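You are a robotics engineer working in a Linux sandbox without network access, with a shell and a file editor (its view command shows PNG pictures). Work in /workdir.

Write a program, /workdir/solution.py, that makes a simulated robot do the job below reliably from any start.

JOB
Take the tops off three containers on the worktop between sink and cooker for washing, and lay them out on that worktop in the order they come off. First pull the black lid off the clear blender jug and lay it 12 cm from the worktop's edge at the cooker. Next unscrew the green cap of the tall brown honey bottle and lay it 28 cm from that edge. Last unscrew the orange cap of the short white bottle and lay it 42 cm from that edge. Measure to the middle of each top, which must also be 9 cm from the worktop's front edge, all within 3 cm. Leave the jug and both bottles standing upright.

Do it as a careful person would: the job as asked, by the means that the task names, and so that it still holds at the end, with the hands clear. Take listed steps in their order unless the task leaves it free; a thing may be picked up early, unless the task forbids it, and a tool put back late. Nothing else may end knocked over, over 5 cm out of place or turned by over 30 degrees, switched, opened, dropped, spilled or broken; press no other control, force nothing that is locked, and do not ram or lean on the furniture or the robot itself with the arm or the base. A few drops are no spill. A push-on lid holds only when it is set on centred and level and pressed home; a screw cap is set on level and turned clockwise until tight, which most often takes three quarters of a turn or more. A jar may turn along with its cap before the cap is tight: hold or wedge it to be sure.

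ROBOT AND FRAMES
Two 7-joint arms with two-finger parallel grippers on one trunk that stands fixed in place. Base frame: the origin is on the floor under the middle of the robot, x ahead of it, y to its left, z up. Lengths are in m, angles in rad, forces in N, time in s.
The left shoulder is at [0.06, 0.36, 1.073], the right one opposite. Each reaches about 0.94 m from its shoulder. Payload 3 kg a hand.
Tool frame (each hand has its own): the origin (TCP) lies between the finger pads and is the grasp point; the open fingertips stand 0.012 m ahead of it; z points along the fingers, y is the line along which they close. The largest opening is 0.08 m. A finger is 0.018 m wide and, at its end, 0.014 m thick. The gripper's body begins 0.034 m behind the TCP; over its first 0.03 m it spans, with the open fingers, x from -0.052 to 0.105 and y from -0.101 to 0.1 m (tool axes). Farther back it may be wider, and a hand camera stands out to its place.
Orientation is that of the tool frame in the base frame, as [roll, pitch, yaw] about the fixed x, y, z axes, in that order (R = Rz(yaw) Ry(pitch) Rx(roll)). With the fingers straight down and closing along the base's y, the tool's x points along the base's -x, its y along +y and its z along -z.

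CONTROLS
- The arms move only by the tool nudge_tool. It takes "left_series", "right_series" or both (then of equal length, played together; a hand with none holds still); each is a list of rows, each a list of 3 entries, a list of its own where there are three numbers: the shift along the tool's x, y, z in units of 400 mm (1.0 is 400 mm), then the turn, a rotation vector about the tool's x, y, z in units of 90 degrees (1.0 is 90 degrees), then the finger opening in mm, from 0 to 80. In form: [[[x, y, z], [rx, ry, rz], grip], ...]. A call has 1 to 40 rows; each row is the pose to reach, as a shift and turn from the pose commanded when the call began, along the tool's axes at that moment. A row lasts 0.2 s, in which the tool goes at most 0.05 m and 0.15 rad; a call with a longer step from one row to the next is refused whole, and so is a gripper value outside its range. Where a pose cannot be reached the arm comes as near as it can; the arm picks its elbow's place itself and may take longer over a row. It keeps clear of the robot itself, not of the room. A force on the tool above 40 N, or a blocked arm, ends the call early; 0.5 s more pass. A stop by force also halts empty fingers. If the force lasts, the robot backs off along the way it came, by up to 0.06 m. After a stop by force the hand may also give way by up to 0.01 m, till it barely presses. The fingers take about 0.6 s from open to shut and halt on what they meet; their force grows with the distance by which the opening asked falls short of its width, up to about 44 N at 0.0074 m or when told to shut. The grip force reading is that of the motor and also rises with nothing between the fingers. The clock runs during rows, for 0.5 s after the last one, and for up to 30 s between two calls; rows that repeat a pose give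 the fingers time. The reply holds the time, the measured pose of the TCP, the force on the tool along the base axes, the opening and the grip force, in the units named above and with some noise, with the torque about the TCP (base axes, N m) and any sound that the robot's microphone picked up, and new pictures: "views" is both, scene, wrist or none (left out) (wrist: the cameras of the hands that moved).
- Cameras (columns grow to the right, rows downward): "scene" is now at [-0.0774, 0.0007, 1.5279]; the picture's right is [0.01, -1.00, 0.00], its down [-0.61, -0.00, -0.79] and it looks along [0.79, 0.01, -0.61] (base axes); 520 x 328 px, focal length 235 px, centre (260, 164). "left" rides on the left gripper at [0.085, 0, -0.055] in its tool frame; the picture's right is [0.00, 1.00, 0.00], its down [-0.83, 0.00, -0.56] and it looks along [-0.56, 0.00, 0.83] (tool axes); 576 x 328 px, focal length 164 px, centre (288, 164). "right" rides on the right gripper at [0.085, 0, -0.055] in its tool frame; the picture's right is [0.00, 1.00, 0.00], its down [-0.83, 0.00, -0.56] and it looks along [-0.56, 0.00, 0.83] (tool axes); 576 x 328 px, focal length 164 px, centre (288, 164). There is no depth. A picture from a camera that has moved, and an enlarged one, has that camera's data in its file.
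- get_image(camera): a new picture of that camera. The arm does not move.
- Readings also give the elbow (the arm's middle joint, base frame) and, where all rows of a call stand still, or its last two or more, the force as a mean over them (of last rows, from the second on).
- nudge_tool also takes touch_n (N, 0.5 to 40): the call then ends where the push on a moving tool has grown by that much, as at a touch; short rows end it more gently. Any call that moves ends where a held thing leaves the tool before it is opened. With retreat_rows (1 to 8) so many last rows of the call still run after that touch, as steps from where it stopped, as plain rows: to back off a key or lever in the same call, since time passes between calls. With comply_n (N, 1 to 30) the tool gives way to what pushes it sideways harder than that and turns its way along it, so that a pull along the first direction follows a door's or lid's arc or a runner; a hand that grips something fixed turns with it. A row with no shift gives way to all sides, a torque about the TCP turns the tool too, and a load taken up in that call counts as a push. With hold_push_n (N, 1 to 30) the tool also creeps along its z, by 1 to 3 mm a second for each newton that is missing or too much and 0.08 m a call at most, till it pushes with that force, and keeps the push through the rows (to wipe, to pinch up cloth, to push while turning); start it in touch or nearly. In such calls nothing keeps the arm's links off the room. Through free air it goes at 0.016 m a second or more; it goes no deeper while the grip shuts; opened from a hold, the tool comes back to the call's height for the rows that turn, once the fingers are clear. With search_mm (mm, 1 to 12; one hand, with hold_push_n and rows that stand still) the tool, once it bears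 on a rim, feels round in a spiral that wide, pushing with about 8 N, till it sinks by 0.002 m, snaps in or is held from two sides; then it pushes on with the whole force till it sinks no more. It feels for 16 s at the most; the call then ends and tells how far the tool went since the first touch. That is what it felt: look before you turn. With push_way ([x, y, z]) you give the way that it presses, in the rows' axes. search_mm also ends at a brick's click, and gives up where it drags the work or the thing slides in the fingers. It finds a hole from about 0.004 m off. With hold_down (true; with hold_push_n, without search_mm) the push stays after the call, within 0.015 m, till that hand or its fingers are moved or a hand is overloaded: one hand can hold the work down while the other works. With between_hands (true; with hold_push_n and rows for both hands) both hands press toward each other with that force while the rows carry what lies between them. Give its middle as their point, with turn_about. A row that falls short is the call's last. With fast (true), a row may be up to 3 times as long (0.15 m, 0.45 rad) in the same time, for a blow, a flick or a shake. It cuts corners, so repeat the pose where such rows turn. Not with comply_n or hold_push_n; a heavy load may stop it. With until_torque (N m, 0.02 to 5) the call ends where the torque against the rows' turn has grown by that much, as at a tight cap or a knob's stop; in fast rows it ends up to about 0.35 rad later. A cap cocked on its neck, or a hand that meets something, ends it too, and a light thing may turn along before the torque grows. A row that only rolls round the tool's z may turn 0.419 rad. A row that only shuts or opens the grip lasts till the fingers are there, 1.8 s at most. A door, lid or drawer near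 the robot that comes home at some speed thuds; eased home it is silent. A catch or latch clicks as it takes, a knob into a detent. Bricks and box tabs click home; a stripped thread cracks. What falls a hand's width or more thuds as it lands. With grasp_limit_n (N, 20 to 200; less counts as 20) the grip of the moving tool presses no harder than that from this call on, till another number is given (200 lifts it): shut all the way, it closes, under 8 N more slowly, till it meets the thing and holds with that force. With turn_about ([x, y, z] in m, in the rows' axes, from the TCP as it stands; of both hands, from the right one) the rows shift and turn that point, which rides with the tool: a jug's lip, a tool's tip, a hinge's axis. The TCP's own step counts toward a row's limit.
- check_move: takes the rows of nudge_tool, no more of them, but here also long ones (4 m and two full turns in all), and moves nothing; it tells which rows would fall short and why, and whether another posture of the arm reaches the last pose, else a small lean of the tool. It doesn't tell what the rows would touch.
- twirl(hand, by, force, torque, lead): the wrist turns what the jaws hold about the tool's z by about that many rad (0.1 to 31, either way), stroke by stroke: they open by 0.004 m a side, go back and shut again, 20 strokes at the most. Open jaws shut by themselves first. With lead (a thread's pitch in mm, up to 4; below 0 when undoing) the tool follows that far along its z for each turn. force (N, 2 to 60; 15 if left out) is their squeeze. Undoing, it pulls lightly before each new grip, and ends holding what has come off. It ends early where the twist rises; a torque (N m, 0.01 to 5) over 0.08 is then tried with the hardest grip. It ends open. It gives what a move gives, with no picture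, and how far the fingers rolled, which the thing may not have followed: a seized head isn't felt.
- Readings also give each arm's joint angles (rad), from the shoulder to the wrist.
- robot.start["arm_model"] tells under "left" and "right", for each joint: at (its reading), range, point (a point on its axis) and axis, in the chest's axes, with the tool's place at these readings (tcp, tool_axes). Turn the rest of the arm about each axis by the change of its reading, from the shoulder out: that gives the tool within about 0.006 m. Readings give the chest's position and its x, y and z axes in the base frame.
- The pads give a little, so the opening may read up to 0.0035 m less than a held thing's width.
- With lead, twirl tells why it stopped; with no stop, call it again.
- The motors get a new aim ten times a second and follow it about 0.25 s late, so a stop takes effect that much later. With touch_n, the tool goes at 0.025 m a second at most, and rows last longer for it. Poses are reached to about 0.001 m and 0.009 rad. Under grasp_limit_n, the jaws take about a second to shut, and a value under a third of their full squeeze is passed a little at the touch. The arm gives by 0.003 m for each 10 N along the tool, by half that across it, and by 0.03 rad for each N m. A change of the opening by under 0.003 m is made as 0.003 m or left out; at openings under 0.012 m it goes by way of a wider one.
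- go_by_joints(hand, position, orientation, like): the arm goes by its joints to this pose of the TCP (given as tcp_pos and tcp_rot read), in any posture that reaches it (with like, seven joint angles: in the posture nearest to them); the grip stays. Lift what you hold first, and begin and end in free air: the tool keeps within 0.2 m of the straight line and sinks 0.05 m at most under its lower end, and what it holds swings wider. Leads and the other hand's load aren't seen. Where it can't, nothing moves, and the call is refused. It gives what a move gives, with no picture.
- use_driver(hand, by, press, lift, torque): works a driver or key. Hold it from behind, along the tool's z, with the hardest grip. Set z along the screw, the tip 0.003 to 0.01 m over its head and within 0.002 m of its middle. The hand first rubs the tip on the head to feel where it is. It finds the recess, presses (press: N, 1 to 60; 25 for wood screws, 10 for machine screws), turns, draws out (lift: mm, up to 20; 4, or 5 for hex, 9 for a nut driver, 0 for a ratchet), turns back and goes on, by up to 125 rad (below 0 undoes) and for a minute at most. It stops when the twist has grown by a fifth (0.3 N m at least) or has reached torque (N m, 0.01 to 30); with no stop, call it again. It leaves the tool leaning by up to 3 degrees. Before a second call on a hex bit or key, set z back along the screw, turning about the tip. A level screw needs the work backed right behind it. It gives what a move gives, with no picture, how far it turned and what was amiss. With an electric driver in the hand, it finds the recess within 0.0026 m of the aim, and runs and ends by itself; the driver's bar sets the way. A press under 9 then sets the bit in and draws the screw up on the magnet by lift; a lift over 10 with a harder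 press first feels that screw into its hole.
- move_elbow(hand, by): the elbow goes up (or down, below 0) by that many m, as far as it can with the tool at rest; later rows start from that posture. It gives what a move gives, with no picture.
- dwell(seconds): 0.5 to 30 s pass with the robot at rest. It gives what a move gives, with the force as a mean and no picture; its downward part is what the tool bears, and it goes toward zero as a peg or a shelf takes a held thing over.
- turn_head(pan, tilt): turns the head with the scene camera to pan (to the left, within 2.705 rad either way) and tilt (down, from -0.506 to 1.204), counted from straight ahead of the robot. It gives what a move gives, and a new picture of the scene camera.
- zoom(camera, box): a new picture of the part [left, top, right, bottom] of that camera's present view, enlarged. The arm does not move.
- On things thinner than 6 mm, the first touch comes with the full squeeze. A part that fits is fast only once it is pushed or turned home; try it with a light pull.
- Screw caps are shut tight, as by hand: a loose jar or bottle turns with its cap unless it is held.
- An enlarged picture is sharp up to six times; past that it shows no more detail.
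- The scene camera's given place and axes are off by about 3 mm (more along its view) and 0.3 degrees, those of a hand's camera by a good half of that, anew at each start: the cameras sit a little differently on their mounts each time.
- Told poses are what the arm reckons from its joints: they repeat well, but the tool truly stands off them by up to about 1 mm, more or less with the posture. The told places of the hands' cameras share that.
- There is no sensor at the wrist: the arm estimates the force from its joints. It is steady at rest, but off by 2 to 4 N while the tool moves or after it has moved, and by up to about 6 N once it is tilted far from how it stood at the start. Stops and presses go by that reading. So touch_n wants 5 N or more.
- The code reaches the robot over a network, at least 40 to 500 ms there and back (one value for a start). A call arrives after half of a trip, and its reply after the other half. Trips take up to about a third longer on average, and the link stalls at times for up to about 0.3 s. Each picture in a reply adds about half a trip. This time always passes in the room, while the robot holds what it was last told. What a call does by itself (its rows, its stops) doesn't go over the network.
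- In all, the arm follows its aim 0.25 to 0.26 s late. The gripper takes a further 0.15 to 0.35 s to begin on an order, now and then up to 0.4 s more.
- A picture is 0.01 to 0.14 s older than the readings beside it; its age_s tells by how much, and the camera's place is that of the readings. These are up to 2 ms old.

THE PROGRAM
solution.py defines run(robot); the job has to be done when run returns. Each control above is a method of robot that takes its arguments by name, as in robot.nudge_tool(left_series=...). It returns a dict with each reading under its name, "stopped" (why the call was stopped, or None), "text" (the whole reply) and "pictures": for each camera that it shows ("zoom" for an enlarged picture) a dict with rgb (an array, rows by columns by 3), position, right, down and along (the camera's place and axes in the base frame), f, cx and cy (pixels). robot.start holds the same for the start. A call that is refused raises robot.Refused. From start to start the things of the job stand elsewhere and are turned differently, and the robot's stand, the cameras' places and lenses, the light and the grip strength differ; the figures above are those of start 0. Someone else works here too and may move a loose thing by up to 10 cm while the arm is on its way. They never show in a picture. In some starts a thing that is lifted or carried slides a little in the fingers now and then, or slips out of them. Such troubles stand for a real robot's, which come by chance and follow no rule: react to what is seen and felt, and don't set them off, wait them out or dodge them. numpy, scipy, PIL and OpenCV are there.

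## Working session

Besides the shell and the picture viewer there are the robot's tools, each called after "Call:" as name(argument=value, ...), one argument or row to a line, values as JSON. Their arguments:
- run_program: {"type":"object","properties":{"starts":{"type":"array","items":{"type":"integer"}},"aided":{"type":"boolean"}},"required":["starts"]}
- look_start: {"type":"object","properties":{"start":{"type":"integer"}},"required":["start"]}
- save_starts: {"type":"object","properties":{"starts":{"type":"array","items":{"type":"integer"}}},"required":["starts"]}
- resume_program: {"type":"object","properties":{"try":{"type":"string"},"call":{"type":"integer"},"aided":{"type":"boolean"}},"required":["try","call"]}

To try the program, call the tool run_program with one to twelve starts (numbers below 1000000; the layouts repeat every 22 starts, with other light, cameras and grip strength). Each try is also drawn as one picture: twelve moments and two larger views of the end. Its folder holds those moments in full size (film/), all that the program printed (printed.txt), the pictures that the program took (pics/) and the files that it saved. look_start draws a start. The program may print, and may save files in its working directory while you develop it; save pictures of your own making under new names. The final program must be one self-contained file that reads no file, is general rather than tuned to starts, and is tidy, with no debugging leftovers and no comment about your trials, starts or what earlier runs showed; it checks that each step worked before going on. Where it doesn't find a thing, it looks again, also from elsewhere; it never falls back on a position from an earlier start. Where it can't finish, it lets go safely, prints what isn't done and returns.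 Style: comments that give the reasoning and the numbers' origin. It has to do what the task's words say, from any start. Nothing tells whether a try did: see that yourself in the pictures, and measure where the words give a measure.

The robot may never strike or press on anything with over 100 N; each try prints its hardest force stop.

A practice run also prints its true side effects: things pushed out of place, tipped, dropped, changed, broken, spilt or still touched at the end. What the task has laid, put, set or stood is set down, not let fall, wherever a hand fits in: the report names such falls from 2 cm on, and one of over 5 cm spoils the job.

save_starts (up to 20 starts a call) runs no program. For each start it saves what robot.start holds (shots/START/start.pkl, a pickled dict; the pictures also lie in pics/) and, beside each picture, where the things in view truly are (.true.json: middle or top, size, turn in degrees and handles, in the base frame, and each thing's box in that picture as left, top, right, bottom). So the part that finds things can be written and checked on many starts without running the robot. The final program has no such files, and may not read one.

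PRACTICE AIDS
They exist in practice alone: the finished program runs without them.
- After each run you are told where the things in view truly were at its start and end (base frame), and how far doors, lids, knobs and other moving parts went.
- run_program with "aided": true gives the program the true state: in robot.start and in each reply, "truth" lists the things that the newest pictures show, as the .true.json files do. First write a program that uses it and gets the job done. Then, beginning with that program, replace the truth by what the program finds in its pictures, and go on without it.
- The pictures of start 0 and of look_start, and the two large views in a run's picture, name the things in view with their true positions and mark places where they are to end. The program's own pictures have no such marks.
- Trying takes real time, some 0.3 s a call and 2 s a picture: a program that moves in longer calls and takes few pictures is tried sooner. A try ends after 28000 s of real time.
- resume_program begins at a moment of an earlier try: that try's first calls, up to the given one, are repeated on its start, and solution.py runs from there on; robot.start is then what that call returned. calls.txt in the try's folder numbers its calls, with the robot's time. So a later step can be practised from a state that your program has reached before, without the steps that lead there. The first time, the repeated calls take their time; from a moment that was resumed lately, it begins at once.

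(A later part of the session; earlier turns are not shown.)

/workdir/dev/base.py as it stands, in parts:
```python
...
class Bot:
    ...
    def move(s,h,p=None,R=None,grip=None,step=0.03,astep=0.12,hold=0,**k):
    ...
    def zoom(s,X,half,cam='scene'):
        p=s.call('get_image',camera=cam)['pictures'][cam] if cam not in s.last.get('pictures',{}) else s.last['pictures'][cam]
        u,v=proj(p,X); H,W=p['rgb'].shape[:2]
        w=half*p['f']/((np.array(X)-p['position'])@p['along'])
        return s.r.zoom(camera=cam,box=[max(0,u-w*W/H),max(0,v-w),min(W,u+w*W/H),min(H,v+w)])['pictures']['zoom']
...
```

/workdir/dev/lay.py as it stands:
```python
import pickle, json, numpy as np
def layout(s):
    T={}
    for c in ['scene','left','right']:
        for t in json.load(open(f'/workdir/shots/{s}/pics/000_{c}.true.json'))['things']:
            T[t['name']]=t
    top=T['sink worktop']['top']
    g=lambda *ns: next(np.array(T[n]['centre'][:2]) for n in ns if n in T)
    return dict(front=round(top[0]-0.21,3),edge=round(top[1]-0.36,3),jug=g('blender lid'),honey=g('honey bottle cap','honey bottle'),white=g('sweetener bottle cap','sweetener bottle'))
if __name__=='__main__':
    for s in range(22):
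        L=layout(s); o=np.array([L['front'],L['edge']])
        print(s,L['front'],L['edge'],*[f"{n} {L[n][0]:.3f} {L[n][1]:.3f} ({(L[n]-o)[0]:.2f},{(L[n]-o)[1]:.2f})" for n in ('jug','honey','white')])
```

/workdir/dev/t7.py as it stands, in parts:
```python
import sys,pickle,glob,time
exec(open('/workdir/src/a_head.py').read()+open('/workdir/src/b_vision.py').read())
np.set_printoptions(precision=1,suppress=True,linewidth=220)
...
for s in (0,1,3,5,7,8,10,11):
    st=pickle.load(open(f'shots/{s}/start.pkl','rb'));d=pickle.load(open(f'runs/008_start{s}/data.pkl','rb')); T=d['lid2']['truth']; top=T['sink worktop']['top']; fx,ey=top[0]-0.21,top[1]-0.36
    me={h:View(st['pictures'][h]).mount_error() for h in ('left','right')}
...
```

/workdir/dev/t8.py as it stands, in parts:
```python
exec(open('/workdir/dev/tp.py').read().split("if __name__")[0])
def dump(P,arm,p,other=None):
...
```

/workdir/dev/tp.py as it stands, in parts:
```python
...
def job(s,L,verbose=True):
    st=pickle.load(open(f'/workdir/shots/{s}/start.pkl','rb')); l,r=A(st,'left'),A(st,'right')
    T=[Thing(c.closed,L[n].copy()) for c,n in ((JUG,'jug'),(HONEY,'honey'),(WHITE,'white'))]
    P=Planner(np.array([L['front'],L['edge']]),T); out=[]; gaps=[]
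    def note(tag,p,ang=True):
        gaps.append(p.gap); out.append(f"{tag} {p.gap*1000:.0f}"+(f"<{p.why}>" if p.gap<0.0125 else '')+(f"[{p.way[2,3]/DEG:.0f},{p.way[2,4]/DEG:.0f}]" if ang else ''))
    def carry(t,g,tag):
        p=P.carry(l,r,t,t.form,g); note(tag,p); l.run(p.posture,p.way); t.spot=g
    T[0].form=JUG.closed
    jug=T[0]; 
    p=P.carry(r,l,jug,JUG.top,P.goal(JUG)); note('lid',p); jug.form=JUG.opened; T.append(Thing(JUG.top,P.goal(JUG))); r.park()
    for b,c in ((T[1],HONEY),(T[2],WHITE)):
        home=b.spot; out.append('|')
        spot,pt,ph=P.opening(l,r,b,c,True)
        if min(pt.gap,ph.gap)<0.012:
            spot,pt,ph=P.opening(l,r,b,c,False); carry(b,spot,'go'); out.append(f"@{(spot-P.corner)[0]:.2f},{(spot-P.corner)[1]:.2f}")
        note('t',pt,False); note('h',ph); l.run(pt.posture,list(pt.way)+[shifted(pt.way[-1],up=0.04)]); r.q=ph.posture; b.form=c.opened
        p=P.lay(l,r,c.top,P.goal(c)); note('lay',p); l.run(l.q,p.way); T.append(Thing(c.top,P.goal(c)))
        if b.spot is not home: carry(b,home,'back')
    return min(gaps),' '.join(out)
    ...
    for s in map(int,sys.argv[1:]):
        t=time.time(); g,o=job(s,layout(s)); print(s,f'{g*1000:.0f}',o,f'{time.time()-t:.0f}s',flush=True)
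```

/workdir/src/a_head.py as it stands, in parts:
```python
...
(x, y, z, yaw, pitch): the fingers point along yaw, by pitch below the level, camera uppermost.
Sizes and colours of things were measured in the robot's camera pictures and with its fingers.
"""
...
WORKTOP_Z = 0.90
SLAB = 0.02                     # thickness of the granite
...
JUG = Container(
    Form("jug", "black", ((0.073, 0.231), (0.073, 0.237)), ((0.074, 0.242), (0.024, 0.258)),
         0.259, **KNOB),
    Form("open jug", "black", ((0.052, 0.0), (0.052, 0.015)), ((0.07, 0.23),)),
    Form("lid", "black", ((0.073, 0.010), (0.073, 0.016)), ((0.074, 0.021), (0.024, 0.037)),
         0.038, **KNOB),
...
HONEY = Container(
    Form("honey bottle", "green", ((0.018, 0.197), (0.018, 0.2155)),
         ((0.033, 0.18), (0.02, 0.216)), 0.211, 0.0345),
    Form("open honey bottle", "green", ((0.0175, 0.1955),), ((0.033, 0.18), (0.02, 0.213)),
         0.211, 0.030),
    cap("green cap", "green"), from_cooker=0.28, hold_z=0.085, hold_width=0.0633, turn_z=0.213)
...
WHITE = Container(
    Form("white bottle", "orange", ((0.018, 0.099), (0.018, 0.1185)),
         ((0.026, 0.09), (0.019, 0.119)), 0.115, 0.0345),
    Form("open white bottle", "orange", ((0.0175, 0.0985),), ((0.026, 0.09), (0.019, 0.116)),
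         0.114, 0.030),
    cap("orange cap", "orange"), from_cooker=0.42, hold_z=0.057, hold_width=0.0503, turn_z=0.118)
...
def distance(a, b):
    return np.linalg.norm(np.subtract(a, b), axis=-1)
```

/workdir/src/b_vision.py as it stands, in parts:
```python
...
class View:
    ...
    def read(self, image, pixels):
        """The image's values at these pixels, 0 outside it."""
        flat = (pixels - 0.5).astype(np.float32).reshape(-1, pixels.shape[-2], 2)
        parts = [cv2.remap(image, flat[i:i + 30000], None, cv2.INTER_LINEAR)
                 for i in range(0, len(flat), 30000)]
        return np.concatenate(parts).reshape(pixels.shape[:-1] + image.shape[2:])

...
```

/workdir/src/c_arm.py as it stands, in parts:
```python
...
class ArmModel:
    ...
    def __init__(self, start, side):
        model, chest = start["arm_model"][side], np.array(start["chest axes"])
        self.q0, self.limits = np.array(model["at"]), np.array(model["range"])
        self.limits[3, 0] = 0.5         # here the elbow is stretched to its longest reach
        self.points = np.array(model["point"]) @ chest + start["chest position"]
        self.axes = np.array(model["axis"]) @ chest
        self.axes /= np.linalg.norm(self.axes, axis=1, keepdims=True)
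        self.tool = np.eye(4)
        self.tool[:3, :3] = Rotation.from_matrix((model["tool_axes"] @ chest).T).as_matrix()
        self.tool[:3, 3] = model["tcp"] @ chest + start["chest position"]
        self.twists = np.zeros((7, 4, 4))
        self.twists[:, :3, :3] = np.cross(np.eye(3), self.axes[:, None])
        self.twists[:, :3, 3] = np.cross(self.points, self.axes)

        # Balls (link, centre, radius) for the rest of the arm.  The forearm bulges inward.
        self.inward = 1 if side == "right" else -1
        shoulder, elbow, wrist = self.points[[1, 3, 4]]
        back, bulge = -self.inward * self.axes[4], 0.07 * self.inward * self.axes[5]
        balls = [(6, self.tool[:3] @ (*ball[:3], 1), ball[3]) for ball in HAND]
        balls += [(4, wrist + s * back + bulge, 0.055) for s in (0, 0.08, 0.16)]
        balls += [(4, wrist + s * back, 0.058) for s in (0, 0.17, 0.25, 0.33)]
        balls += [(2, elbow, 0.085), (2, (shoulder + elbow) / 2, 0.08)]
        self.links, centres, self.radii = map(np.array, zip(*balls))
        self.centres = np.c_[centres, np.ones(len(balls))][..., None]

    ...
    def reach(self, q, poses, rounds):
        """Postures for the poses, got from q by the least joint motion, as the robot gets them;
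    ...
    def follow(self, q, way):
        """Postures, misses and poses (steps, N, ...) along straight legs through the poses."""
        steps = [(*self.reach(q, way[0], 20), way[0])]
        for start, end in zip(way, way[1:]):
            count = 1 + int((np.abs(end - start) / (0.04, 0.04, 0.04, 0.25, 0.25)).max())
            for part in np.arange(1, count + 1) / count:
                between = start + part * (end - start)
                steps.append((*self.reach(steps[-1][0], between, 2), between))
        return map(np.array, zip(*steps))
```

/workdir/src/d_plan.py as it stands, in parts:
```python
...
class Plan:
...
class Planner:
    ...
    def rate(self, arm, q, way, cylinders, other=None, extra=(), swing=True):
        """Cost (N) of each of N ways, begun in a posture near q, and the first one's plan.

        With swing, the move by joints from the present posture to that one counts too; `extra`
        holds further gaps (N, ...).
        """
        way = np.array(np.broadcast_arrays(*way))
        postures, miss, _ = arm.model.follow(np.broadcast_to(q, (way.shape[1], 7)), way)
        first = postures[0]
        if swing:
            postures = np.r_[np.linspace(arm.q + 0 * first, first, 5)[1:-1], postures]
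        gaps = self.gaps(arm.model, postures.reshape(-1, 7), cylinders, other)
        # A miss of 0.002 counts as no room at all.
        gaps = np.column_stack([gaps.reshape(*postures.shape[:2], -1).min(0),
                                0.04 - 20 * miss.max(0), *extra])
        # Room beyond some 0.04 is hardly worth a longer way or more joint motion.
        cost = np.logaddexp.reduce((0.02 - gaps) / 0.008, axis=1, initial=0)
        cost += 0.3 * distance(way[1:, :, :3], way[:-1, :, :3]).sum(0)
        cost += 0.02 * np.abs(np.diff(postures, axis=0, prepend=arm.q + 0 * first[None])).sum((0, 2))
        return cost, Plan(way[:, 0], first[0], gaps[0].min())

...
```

```bash
cd /workdir && python - <<'E'
p='/workdir/src/c_arm.py'; s=open(p).read()
s=s.replace("        self.limits[3, 0] = 0.5 ","        self.limits[0] = -2.0, 1.9      # beyond, it repeats the same postures with less room\n        self.limits[3, 0] = 0.5 ")
s=s.replace("between, 2), between))","between, 3), between))").replace("(*self.reach(q, way[0], 20), way[0])","self.reach(q, way[0], 20)").replace("(*self.reach(steps[-1][0], between, 3), between)","self.reach(steps[-1][0], start + part * (end - start), 3)").replace("                between = start + part * (end - start)\n","").replace("Postures, misses and poses (steps","Postures and misses (steps")
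open(p,'w').write(s)
p='/workdir/src/d_plan.py'; s=open(p).read()
s=s.replace("postures, miss, _ =","postures, miss =")
s=s.replace("        return cost, Plan(","        cost += 0.2 * postures[-1, :, 2] ** 2\n        return cost, Plan(").replace("is hardly worth a longer way or more joint motion.","is hardly worth a longer way, more joint motion or an elbow\n        # swung out, which would cramp the next move.")
open(p,'w').write(s)
p='/workdir/dev/tp.py'; s=open(p).read()
s=s.replace('''        t=time.time(); g,o=job(s,layout(s));''','''        L=layout(s%22)
        if s>=22:
            rg=np.random.default_rng(s); c=np.array([L['front'],L['edge']]); goals=[c+(0.09,d) for d in (0.12,0.28,0.42)]
            while True:
                n=['jug','honey','white'][rg.integers(3)]; a=rg.uniform(0,7); p=L[n]+rg.uniform(0.05,0.1)*np.array([np.cos(a),np.sin(a)]); d=p-c
                r=dict(jug=0.074,honey=0.033,white=0.026)
                if 0.03<d[0]<0.42-r[n] and 0.08<d[1]<0.69 and all(distance(p,L[m])>r[n]+r[m]+0.025 for m in r if m!=n) and all(distance(p,g)>r[n]+x for g,x in zip(goals,(0.1,0.05,0.05))) and min(distance(p,(0.06,0.36)),distance(p,(0.06,-0.36)))<0.93: break
            L[n]=p; print('   moved',n,d,end=' ')
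        t=time.time(); g,o=job(s%22,L);''')
open(p,'w').write(s)
E
export OMP_NUM_THREADS=1 OPENBLAS_NUM_THREADS=1; (python dev/tp.py 0 1 2 3 4 5 6 7 8 9 10 > dev/o1.txt &  python dev/tp.py 11 12 13 14 15 16 17 18 19 20 21 > dev/o2.txt; wait); cat dev/o1.txt dev/o2.txt
```

```text
0 14 lid 18[11,38] | go 40[47,68] @0.10,0.49 t 24 h 26[17,0] lay 26[222,89] back 40[53,57] | go 15[-3,75] @0.05,0.32 t 15 h 27[-4,0] lay 28[84,90] back 14[-7,75] 29s
1 15 lid 17[-21,60] | go 40[27,41] @0.07,0.64 t 21 h 26[25,0] lay 26[95,90] back 40[10,50] | t 20 h 15[6,0] lay 25[241,90] 19s
2 15 lid 17[-9,60] | go 27[-7,44] @0.08,0.51 t 24 h 25[26,0] lay 26[42,90] back 35[-20,50] | go 40[20,45] @0.09,0.58 t 40 h 15[17,0] lay 28[141,90] back 40[11,41] 24s
3 15 lid 17[-20,63] | t 24 h 26[29,0] lay 26[123,90] | go 40[-4,65] @0.20,0.46 t 31 h 15[12,0] lay 28[202,89] back 40[-9,66] 17s
4 12 lid 17[-15,58] | go 40[25,29] @0.08,0.50 t 22 h 25[19,0] lay 26[121,89] back 40[43,37] | go 12<10>[-11,41] @0.09,0.58 t 40 h 15[17,0] lay 28[123,90] back 23[-30,59] 30s
5 15 lid 18[-12,51] | go 38[-3,41] @0.08,0.64 t 25 h 27[21,0] lay 26[125,94] back 40[6,28] | go 40[-4,55] @0.09,0.57 t 40 h 15[10,0] lay 28[147,91] back 34[-2,71] 23s
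6 15 lid 18[-12,55] | go 40[9,28] @0.08,0.49 t 21 h 25[22,0] lay 26[125,90] back 40[8,43] | t 39 h 15[16,0] lay 28[103,90] 17s
7 17 lid 18[-2,44] | go 40[33,44] @0.10,0.49 t 24 h 27[13,0] lay 26[123,90] back 40[12,75] | go 25[52,70] @0.05,0.64 t 17 h 25[11,0] lay 23[238,94] back 25[50,75] 27s
8 10 lid 17[-18,58] | go 10<40>[-44,28] @0.09,0.50 t 22 h 26[15,0] lay 26[114,90] back 14[-41,32] | go 40[23,28] @0.09,0.57 t 32 h 15[18,0] lay 28[53,91] back 40[21,35] 28s
9 6 lid 17[-16,62] | go 6<3>[-37,66] @0.08,0.50 t 24 h 25[22,0] lay 26[41,90] back 7<3>[-35,67] | t 31 h 15[29,0] lay 28[29,90] 20s
10 15 lid 17[-16,57] | go 36[6,33] @0.09,0.50 t 22 h 25[18,0] lay 26[115,90] back 40[13,33] | go 37[-42,38] @0.09,0.57 t 40 h 15[16,0] lay 28[48,90] back 28[-39,51] 28s
11 8 lid 18[-2,43] | go 32[13,32] @0.05,0.43 t 8<43> h 10<38>[24,0] lay 26[52,89] back 32[2,36] | go 40[27,72] @0.09,0.57 t 40 h 15[13,0] lay 28[134,91] back 40[46,56] 26s
12 14 lid 17[-16,58] | go 14[-28,28] @0.09,0.49 t 22 h 25[18,0] lay 26[124,89] back 19[-34,36] | t 37 h 15[19,0] lay 28[44,90] 23s
13 15 lid 18[-17,54] | go 40[13,32] @0.08,0.48 t 22 h 25[18,0] lay 26[57,90] back 40[10,30] | t 40 h 15[14,0] lay 28[103,90] 18s
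14 10 lid 18[-9,56] | go 40[39,35] @0.05,0.64 t 10<40> h 28[10,0] lay 26[95,90] back 40[68,47] | go 40[35,36] @0.05,0.64 t 15 h 28[14,0] lay 28[110,90] back 40[31,51] 24s
15 15 lid 17[-22,62] | go 40[34,28] @0.08,0.53 t 24 h 25[24,0] lay 26[119,90] back 40[51,32] | t 40 h 15[28,0] lay 28[33,90] 17s
16 15 lid 17[-26,62] | go 40[22,34] @0.08,0.55 t 24 h 26[25,0] lay 26[108,90] back 40[45,35] | go 33[7,32] @0.09,0.57 t 40 h 15[18,0] lay 28[128,89] back 31[9,38] 24s
17 15 lid 17[-16,62] | go 28[6,39] @0.08,0.55 t 24 h 26[24,0] lay 26[130,91] back 32[-2,54] | go 40[24,28] @0.09,0.58 t 40 h 15[20,0] lay 28[53,89] back 40[22,32] 23s
18 15 lid 17[-11,60] | go 40[40,51] @0.08,0.50 t 24 h 26[25,0] lay 26[128,90] back 40[52,58] | go 27[16,47] @0.09,0.62 t 40 h 15[26,0] lay 28[199,91] back 31[22,43] 25s
19 15 lid 17[-17,57] | go 40[15,39] @0.09,0.50 t 22 h 25[19,0] lay 26[36,90] back 40[25,65] | go 40[38,60] @0.09,0.58 t 40 h 15[15,0] lay 25[140,98] back 40[42,65] 26s
20 15 lid 18[-7,54] | go 40[43,38] @0.09,0.50 t 21 h 25[18,0] lay 26[128,90] back 40[50,38] | go 40[38,45] @0.09,0.57 t 40 h 15[16,0] lay 28[51,91] back 40[40,52] 25s
21 15 lid 18[-4,52] | t 21 h 25[29,0] lay 26[137,89] | go 17[-26,55] @0.05,0.33 t 15 h 29[-5,0] lay 27[60,92] back 16[-25,54] 21s
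```

```bash
cd /workdir && cat > src/b_vision.py <<'E'
# ------------------------------------------------------------------------------------ seeing

AROUND = np.column_stack([np.cos(np.arange(32) * np.pi / 16), np.sin(np.arange(32) * np.pi / 16)])


def ramp(x, low, high):
    """0 at low, 1 at high, straight between."""
    return np.clip((x - low) / (high - low), 0, 1)


def grid(centre, half, step):
    """Points (N, 2) of a grid about a centre."""
    axes = [c + np.arange(-h, h + step / 2, step) for c, h in zip(centre, np.broadcast_to(half, 2))]
    return np.stack(np.meshgrid(*axes), -1).reshape(-1, 2)


def raised(spots, height):
    """Points (..., 3) that high over these spots of the worktop."""
    return np.stack(np.broadcast_arrays(spots[..., 0], spots[..., 1], WORKTOP_Z + height), -1)


class View:
    """A picture with its camera, and how much each pixel looks like the things of the job."""

    def __init__(self, picture, camera, mount_error=(0, 0, 0), white=None):
        self.camera, self.mount_error = camera, mount_error
        self.axes = np.array([picture["right"], picture["down"], picture["along"]], float)
        self.place = np.asarray(picture["position"], float) + np.asarray(mount_error) @ self.axes
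        self.f, self.centre = picture["f"], np.array([picture["cx"], picture["cy"]])
        rgb = picture["rgb"].astype(np.float32)
        self.size = np.array(rgb.shape[1::-1])
        # Granite, tiles and the robot are grey and fill most of any view, so the median pixel
        # gives the colour cast and the brightness.  An enlargement takes them from the whole.
        if white is None:
            grey = rgb.mean(2)
            lit = (grey > 40) & (grey < 240)
            white = np.median(rgb[lit] / grey[lit][:, None], 0) * np.median(grey[lit])
        self.white, self.rgb = white, rgb / white
        self.marks = {}

    def enlarged(self, robot, points):
        """A new, enlarged view of the part that shows these points."""
        pixels = self.pixel(points)
        low, high = pixels.min(0), pixels.max(0)
        size = self.size * np.clip(((high - low) / self.size).max(), 1 / 6, 1)
        low = np.clip((low + high - size) / 2, 0, self.size - size)
        reply = robot.zoom(camera=self.camera, box=np.r_[low, low + size].round().tolist())
        return View(reply["pictures"]["zoom"], self.camera, self.mount_error, self.white)

    def doubt(self, point):
        """How far off a place seen in this view may be: twice the errors of the camera's place
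        and axes, stretched by a slanting line of sight."""
        place, angle = (0.005, 0.008) if self.camera == "scene" else (0.002, 0.005)
        away = distance(point, self.place)
        return (place + angle * away) * away / max(self.place[2] - point[2], 1e-3)

    def pixel(self, points):
        seen = (points - self.place) @ self.axes.T
        return self.centre + self.f * seen[..., :2] / np.maximum(seen[..., 2:], 1e-3)

    def read(self, image, pixels):
        """The image's values at these pixels (..., N, 2); 0 outside it."""
        flat = (pixels - 0.5).astype(np.float32).reshape(-1, pixels.shape[-2], 2)
        parts = [cv2.remap(image, flat[i:i + 30000], None, cv2.INTER_LINEAR)
                 for i in range(0, len(flat), 30000)]
        return np.concatenate(parts).reshape(pixels.shape[:-1] + image.shape[2:])

    def mark(self, colour):
        """Per pixel, from 0 to 1: is it the black of the lid, or the green or orange of a cap?"""
        if colour not in self.marks:
            r, g = self.rgb[..., 0], self.rgb[..., 1]
            hue = cv2.cvtColor(self.rgb, cv2.COLOR_RGB2HSV)[..., 0]
            if colour == "black":       # the lid shows 0.05 to 0.45 of the median brightness
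                mark = ramp(self.rgb.max(2), 0.8, 0.35)
            elif colour == "green":     # the cap's hue is 138 to 150, the soap's under 128
                mark = ramp(g - r, 0.05, 0.35) * ramp(hue, 126, 136) * ramp(hue, 185, 170)
            else:                       # the cap's hue is 6 to 20, that of wood and cup over 24
                mark = ramp(r - g, 0.1, 0.55) * ramp((hue + 180) % 360 - 180, 26, 21)
            self.marks[colour] = mark.astype(np.float32)
        return self.marks[colour]

    def outline(self, form, spots):
        """Pixels (N, 32, 2) round the silhouette of a thing at each spot, with their normals."""
        radius, height = np.array(form.outline).T
        # In each level direction the silhouette is formed by the circle that seems outermost.
        outward = ((spots - self.place[:2]) @ AROUND.T)[..., None] + radius
        which = (outward / np.maximum(self.place[2] - WORKTOP_Z - height, 1e-3)).argmax(2)
        rim = spots[:, None] + radius[which][..., None] * AROUND
        pixels = self.pixel(raised(rim, height[which]))
        along = self.pixel(raised(rim + 1e-3 * AROUND[:, ::-1] * (-1, 1), height[which])) - pixels
        normal = along[..., ::-1] * (-1, 1)
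        return pixels, normal / (np.linalg.norm(normal, axis=2, keepdims=True) + 1e-9)

    def match(self, form, spots, slack):
        """For each spot, from 0 to 1: how well the outline fits there, give or take the slack."""
        pixels, normal = self.outline(form, spots)
        mark = self.mark(form.colour)
        scale = self.f / distance(raised(spots, form.outline[-1][1]), self.place)[:, None, None]

        def beside(metres, least_pixels=0.0):
            offset = np.maximum(metres * scale, least_pixels) * normal
            seen = ((pixels + offset > 1) & (pixels + offset < self.size - 1)).all(2)
            return self.read(mark, pixels - offset), self.read(mark, pixels + offset) + ~seen

        if len(form.outline) == 1:
            # A ring has its colour on the line and on neither side.  The neck may hide half.
            on = np.max([self.read(mark, pixels), *np.minimum(beside(slack / 2), 1)], 0)
            off = np.max(beside(slack + 0.003, 2.5), 0)
            return np.maximum(on - off, 0).mean(1) * 1.5
        inside, outside = beside(slack, 1.8)
        core = self.read(mark, (pixels + pixels.mean(1, keepdims=True)) / 2).mean(1)
        return np.maximum(inside - outside, 0).mean(1) * ramp(core, 0.2, 0.6)

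    def find(self, form, centre, half):
        """The best place for a thing within a rectangle, and how well it fits there."""
        radius = form.outline[0][0]
        step = 0.004 if radius < 0.03 else 0.008
        spots = grid(centre, half, step)
        spot = spots[self.match(form, spots, step).argmax()]
        for half, fine in ((2 * step, step / 3), (step, step / 8)):
            spots = grid(spot, half, fine)
            score = self.match(form, spots, 2 * fine)
            # The top of the peak is flat, so its middle is better than its highest point.
            weight = np.maximum(score - 0.9 * score.max(), 0) + 1e-12
            spot = weight @ spots / weight.sum()
        return spot, float(self.match(form, spot[None], 0.12 * radius)[0])

    def granite_edge(self, axis, across, along, granite_at):
        """Where the granite begins in x (axis 0) or y (axis 1), or None.

        Searches the range `across`, on lines spread over the range `along`.  Beyond the edge it
        is darker (gap, cooker) or coloured (wood).  From before the worktop the slab's face is
        in view too, so the granite ends at that face's foot.
        """
        patch = self.pixel(raised(grid(granite_at, 0.06, 0.003), 0.0))
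        granite = np.median(self.read(self.rgb, patch[None])[0], 0)
        steps = np.arange(*across, 0.001)
        spots = np.dstack(np.meshgrid(steps, np.linspace(*along, 80)))[..., ::1 - 2 * axis]
        pixels = self.pixel(raised(spots, -SLAB if axis == 0 else 0.0))
        rgb = np.median(self.read(self.rgb, pixels), 0) / granite
        likeness = np.clip(np.minimum(rgb.mean(1), 1) - 3 * np.abs(rgb[:, 0] - rgb[:, 2]), 0, 1)
        rise = np.convolve(likeness, np.repeat([0.125, -0.125], 8), "same")[8:-8]
        # The cooker has bright rims as well, so the last clear rise counts.
        clear = np.flatnonzero(rise > max(0.6 * rise.max(), 0.25))
        if not len(clear):
            return None
        clear = clear[clear > clear[-1] - 10]
        return float(steps[8 + clear[rise[clear].argmax()]])

    def finger_error(self):
        """How far a hand's camera sits off its told place (camera axes), from the open fingers.

        Each dark pad forms a corner against its white finger.  From a camera in its told place
        the two corners, 0.096 apart, are centred, 0.034 down and 0.0826 away.
        """
        shade = cv2.GaussianBlur(np.log(self.rgb.mean(2) + 0.05), (0, 0), 0.7)
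        part = np.linspace(0.15, 0.85, 10)[:, None]
        corners = []
        for side in (-1, 1):
            tries = grid(self.centre + self.f / 0.0826 * np.array([side * 0.048, 0.034]), 13, 0.2)
            score = 1.0
            for edge in (np.array([-12.0, -23.0]), np.array([-10.5, 18.0])):    # px from the corner
                across = np.abs(edge[1]) * np.array([side, -edge[0] / edge[1]]) / np.hypot(*edge)
                line = tries[:, None] + part * edge * [side, 1]
                step = self.read(shade, line + 1.2 * across) - self.read(shade, line - 1.2 * across)
                score = score * np.maximum(step.mean(1), 0)
            corners.append(tries[score.argmax()] - self.centre)
        depth = 0.096 * self.f / (corners[1][0] - corners[0][0])
        error = np.array([0, 0.034, 0.0826]) - np.r_[np.mean(corners, 0) * depth / self.f, depth]
        plausible = abs(corners[0][1] - corners[1][1]) < 2.5 and np.abs(error).max() < 0.01
        return error if plausible else None
E
cat > dev/t9.py <<'E'
import sys,pickle,glob,time,json
exec(open('/workdir/src/a_head.py').read()+open('/workdir/src/b_vision.py').read())
import matplotlib; matplotlib.use('Agg')
E
cat > dev/t9.py <<'E'
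import sys,pickle,glob,time,json
exec(open('/workdir/src/a_head.py').read()+open('/workdir/src/b_vision.py').read())
for s in (0,1,3,5,7,8,10,11):
    st=pickle.load(open(f'shots/{s}/start.pkl','rb'));d=pickle.load(open(f'runs/008_start{s}/data.pkl','rb')); T=d['lid2']['truth']; top=T['sink worktop']['top']; fx,ey=top[0]-0.21,top[1]-0.36
    v=View(d['scenez'],'scene',white=View(d['scene'],'scene').white)
    j,sc=v.find(JUG.closed,(0.85,0),(0.3,0.5))
    a=v.granite_edge(0,(j[0]-0.45,j[0]-0.05),(j[1],j[1]+0.4),j+(-0.12,0.15))
    b=v.granite_edge(1,(j[1]-0.4,j[1]+0.05),(a+0.02,a+0.18),(a+0.08,j[1]+0.1))
    o=View(d['over1'],'left',View(st['pictures']['left'],'left').finger_error())
    c=o.granite_edge(0,(a-0.04,a+0.04),(b+0.05,b+0.45),(a+0.08,b+0.2)); e=o.granite_edge(1,(b-0.04,b+0.04),(a+0.02,a+0.18),(a+0.08,b+0.2))
    print(s,np.round((j-T['blender lid']['centre'][:2])*1000),round(sc,2),np.round(1000*np.array([a-fx,b-ey,c-fx,e-ey])))
from PIL import Image
for f,form,xy in (('007_start4/pics/066_left',WHITE.opened,(0.661,0.138)),('007_start4/pics/069_right',WHITE.opened,(0.661,0.138)),('007_start4/pics/072_left',WHITE.opened,(0.661,0.138)),('007_start4/pics/073_left',WHITE.opened,(0.661,0.138)),('007_start4/pics/066_left',WHITE.top,(0.661,0.301)),('006_start4/pics/028_left',HONEY.opened,(0.66,0.08))):
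    p=json.load(open(f'runs/{f}.json')); p['rgb']=np.array(Image.open(f'runs/{f}.png').convert('RGB'))
    x,sc=View(p,'left').find(form,(0.8,0.02),(0.23,0.36)); print(f,form.name,np.round((x-xy)*1000,1),round(sc,2))
E
python dev/t9.py
```

```text
0 [-12.   0.] 0.67 [-7.  2.  3. -1.]
1 [-1. -4.] 0.75 [ 2. -0.  4.  2.]
3 [13. -5.] 0.81 [ 4. -4.  5.  6.]
5 [-0. -1.] 0.77 [-0.  1.  4.  5.]
7 [16.  0.] 0.73 [12.  2.  3.  1.]
8 [-5.  6.] 0.74 [-4.  9.  3.  5.]
10 [23.  1.] 0.8 [8. 4. 1. 1.]
11 [-5.  4.] 0.73 [-1.  8.  2.  4.]
007_start4/pics/066_left open white bottle [ 1.7 -0.9] 0.32
007_start4/pics/069_right open white bottle [3.5 0.3] 0.8
007_start4/pics/072_left open white bottle [-1.5 -1.3] 0.33
007_start4/pics/073_left open white bottle [-3.3 -1.3] 0.38
007_start4/pics/066_left orange cap [-0.  -1.2] 0.98
006_start4/pics/028_left open honey bottle [0.2 1.4] 0.52
```

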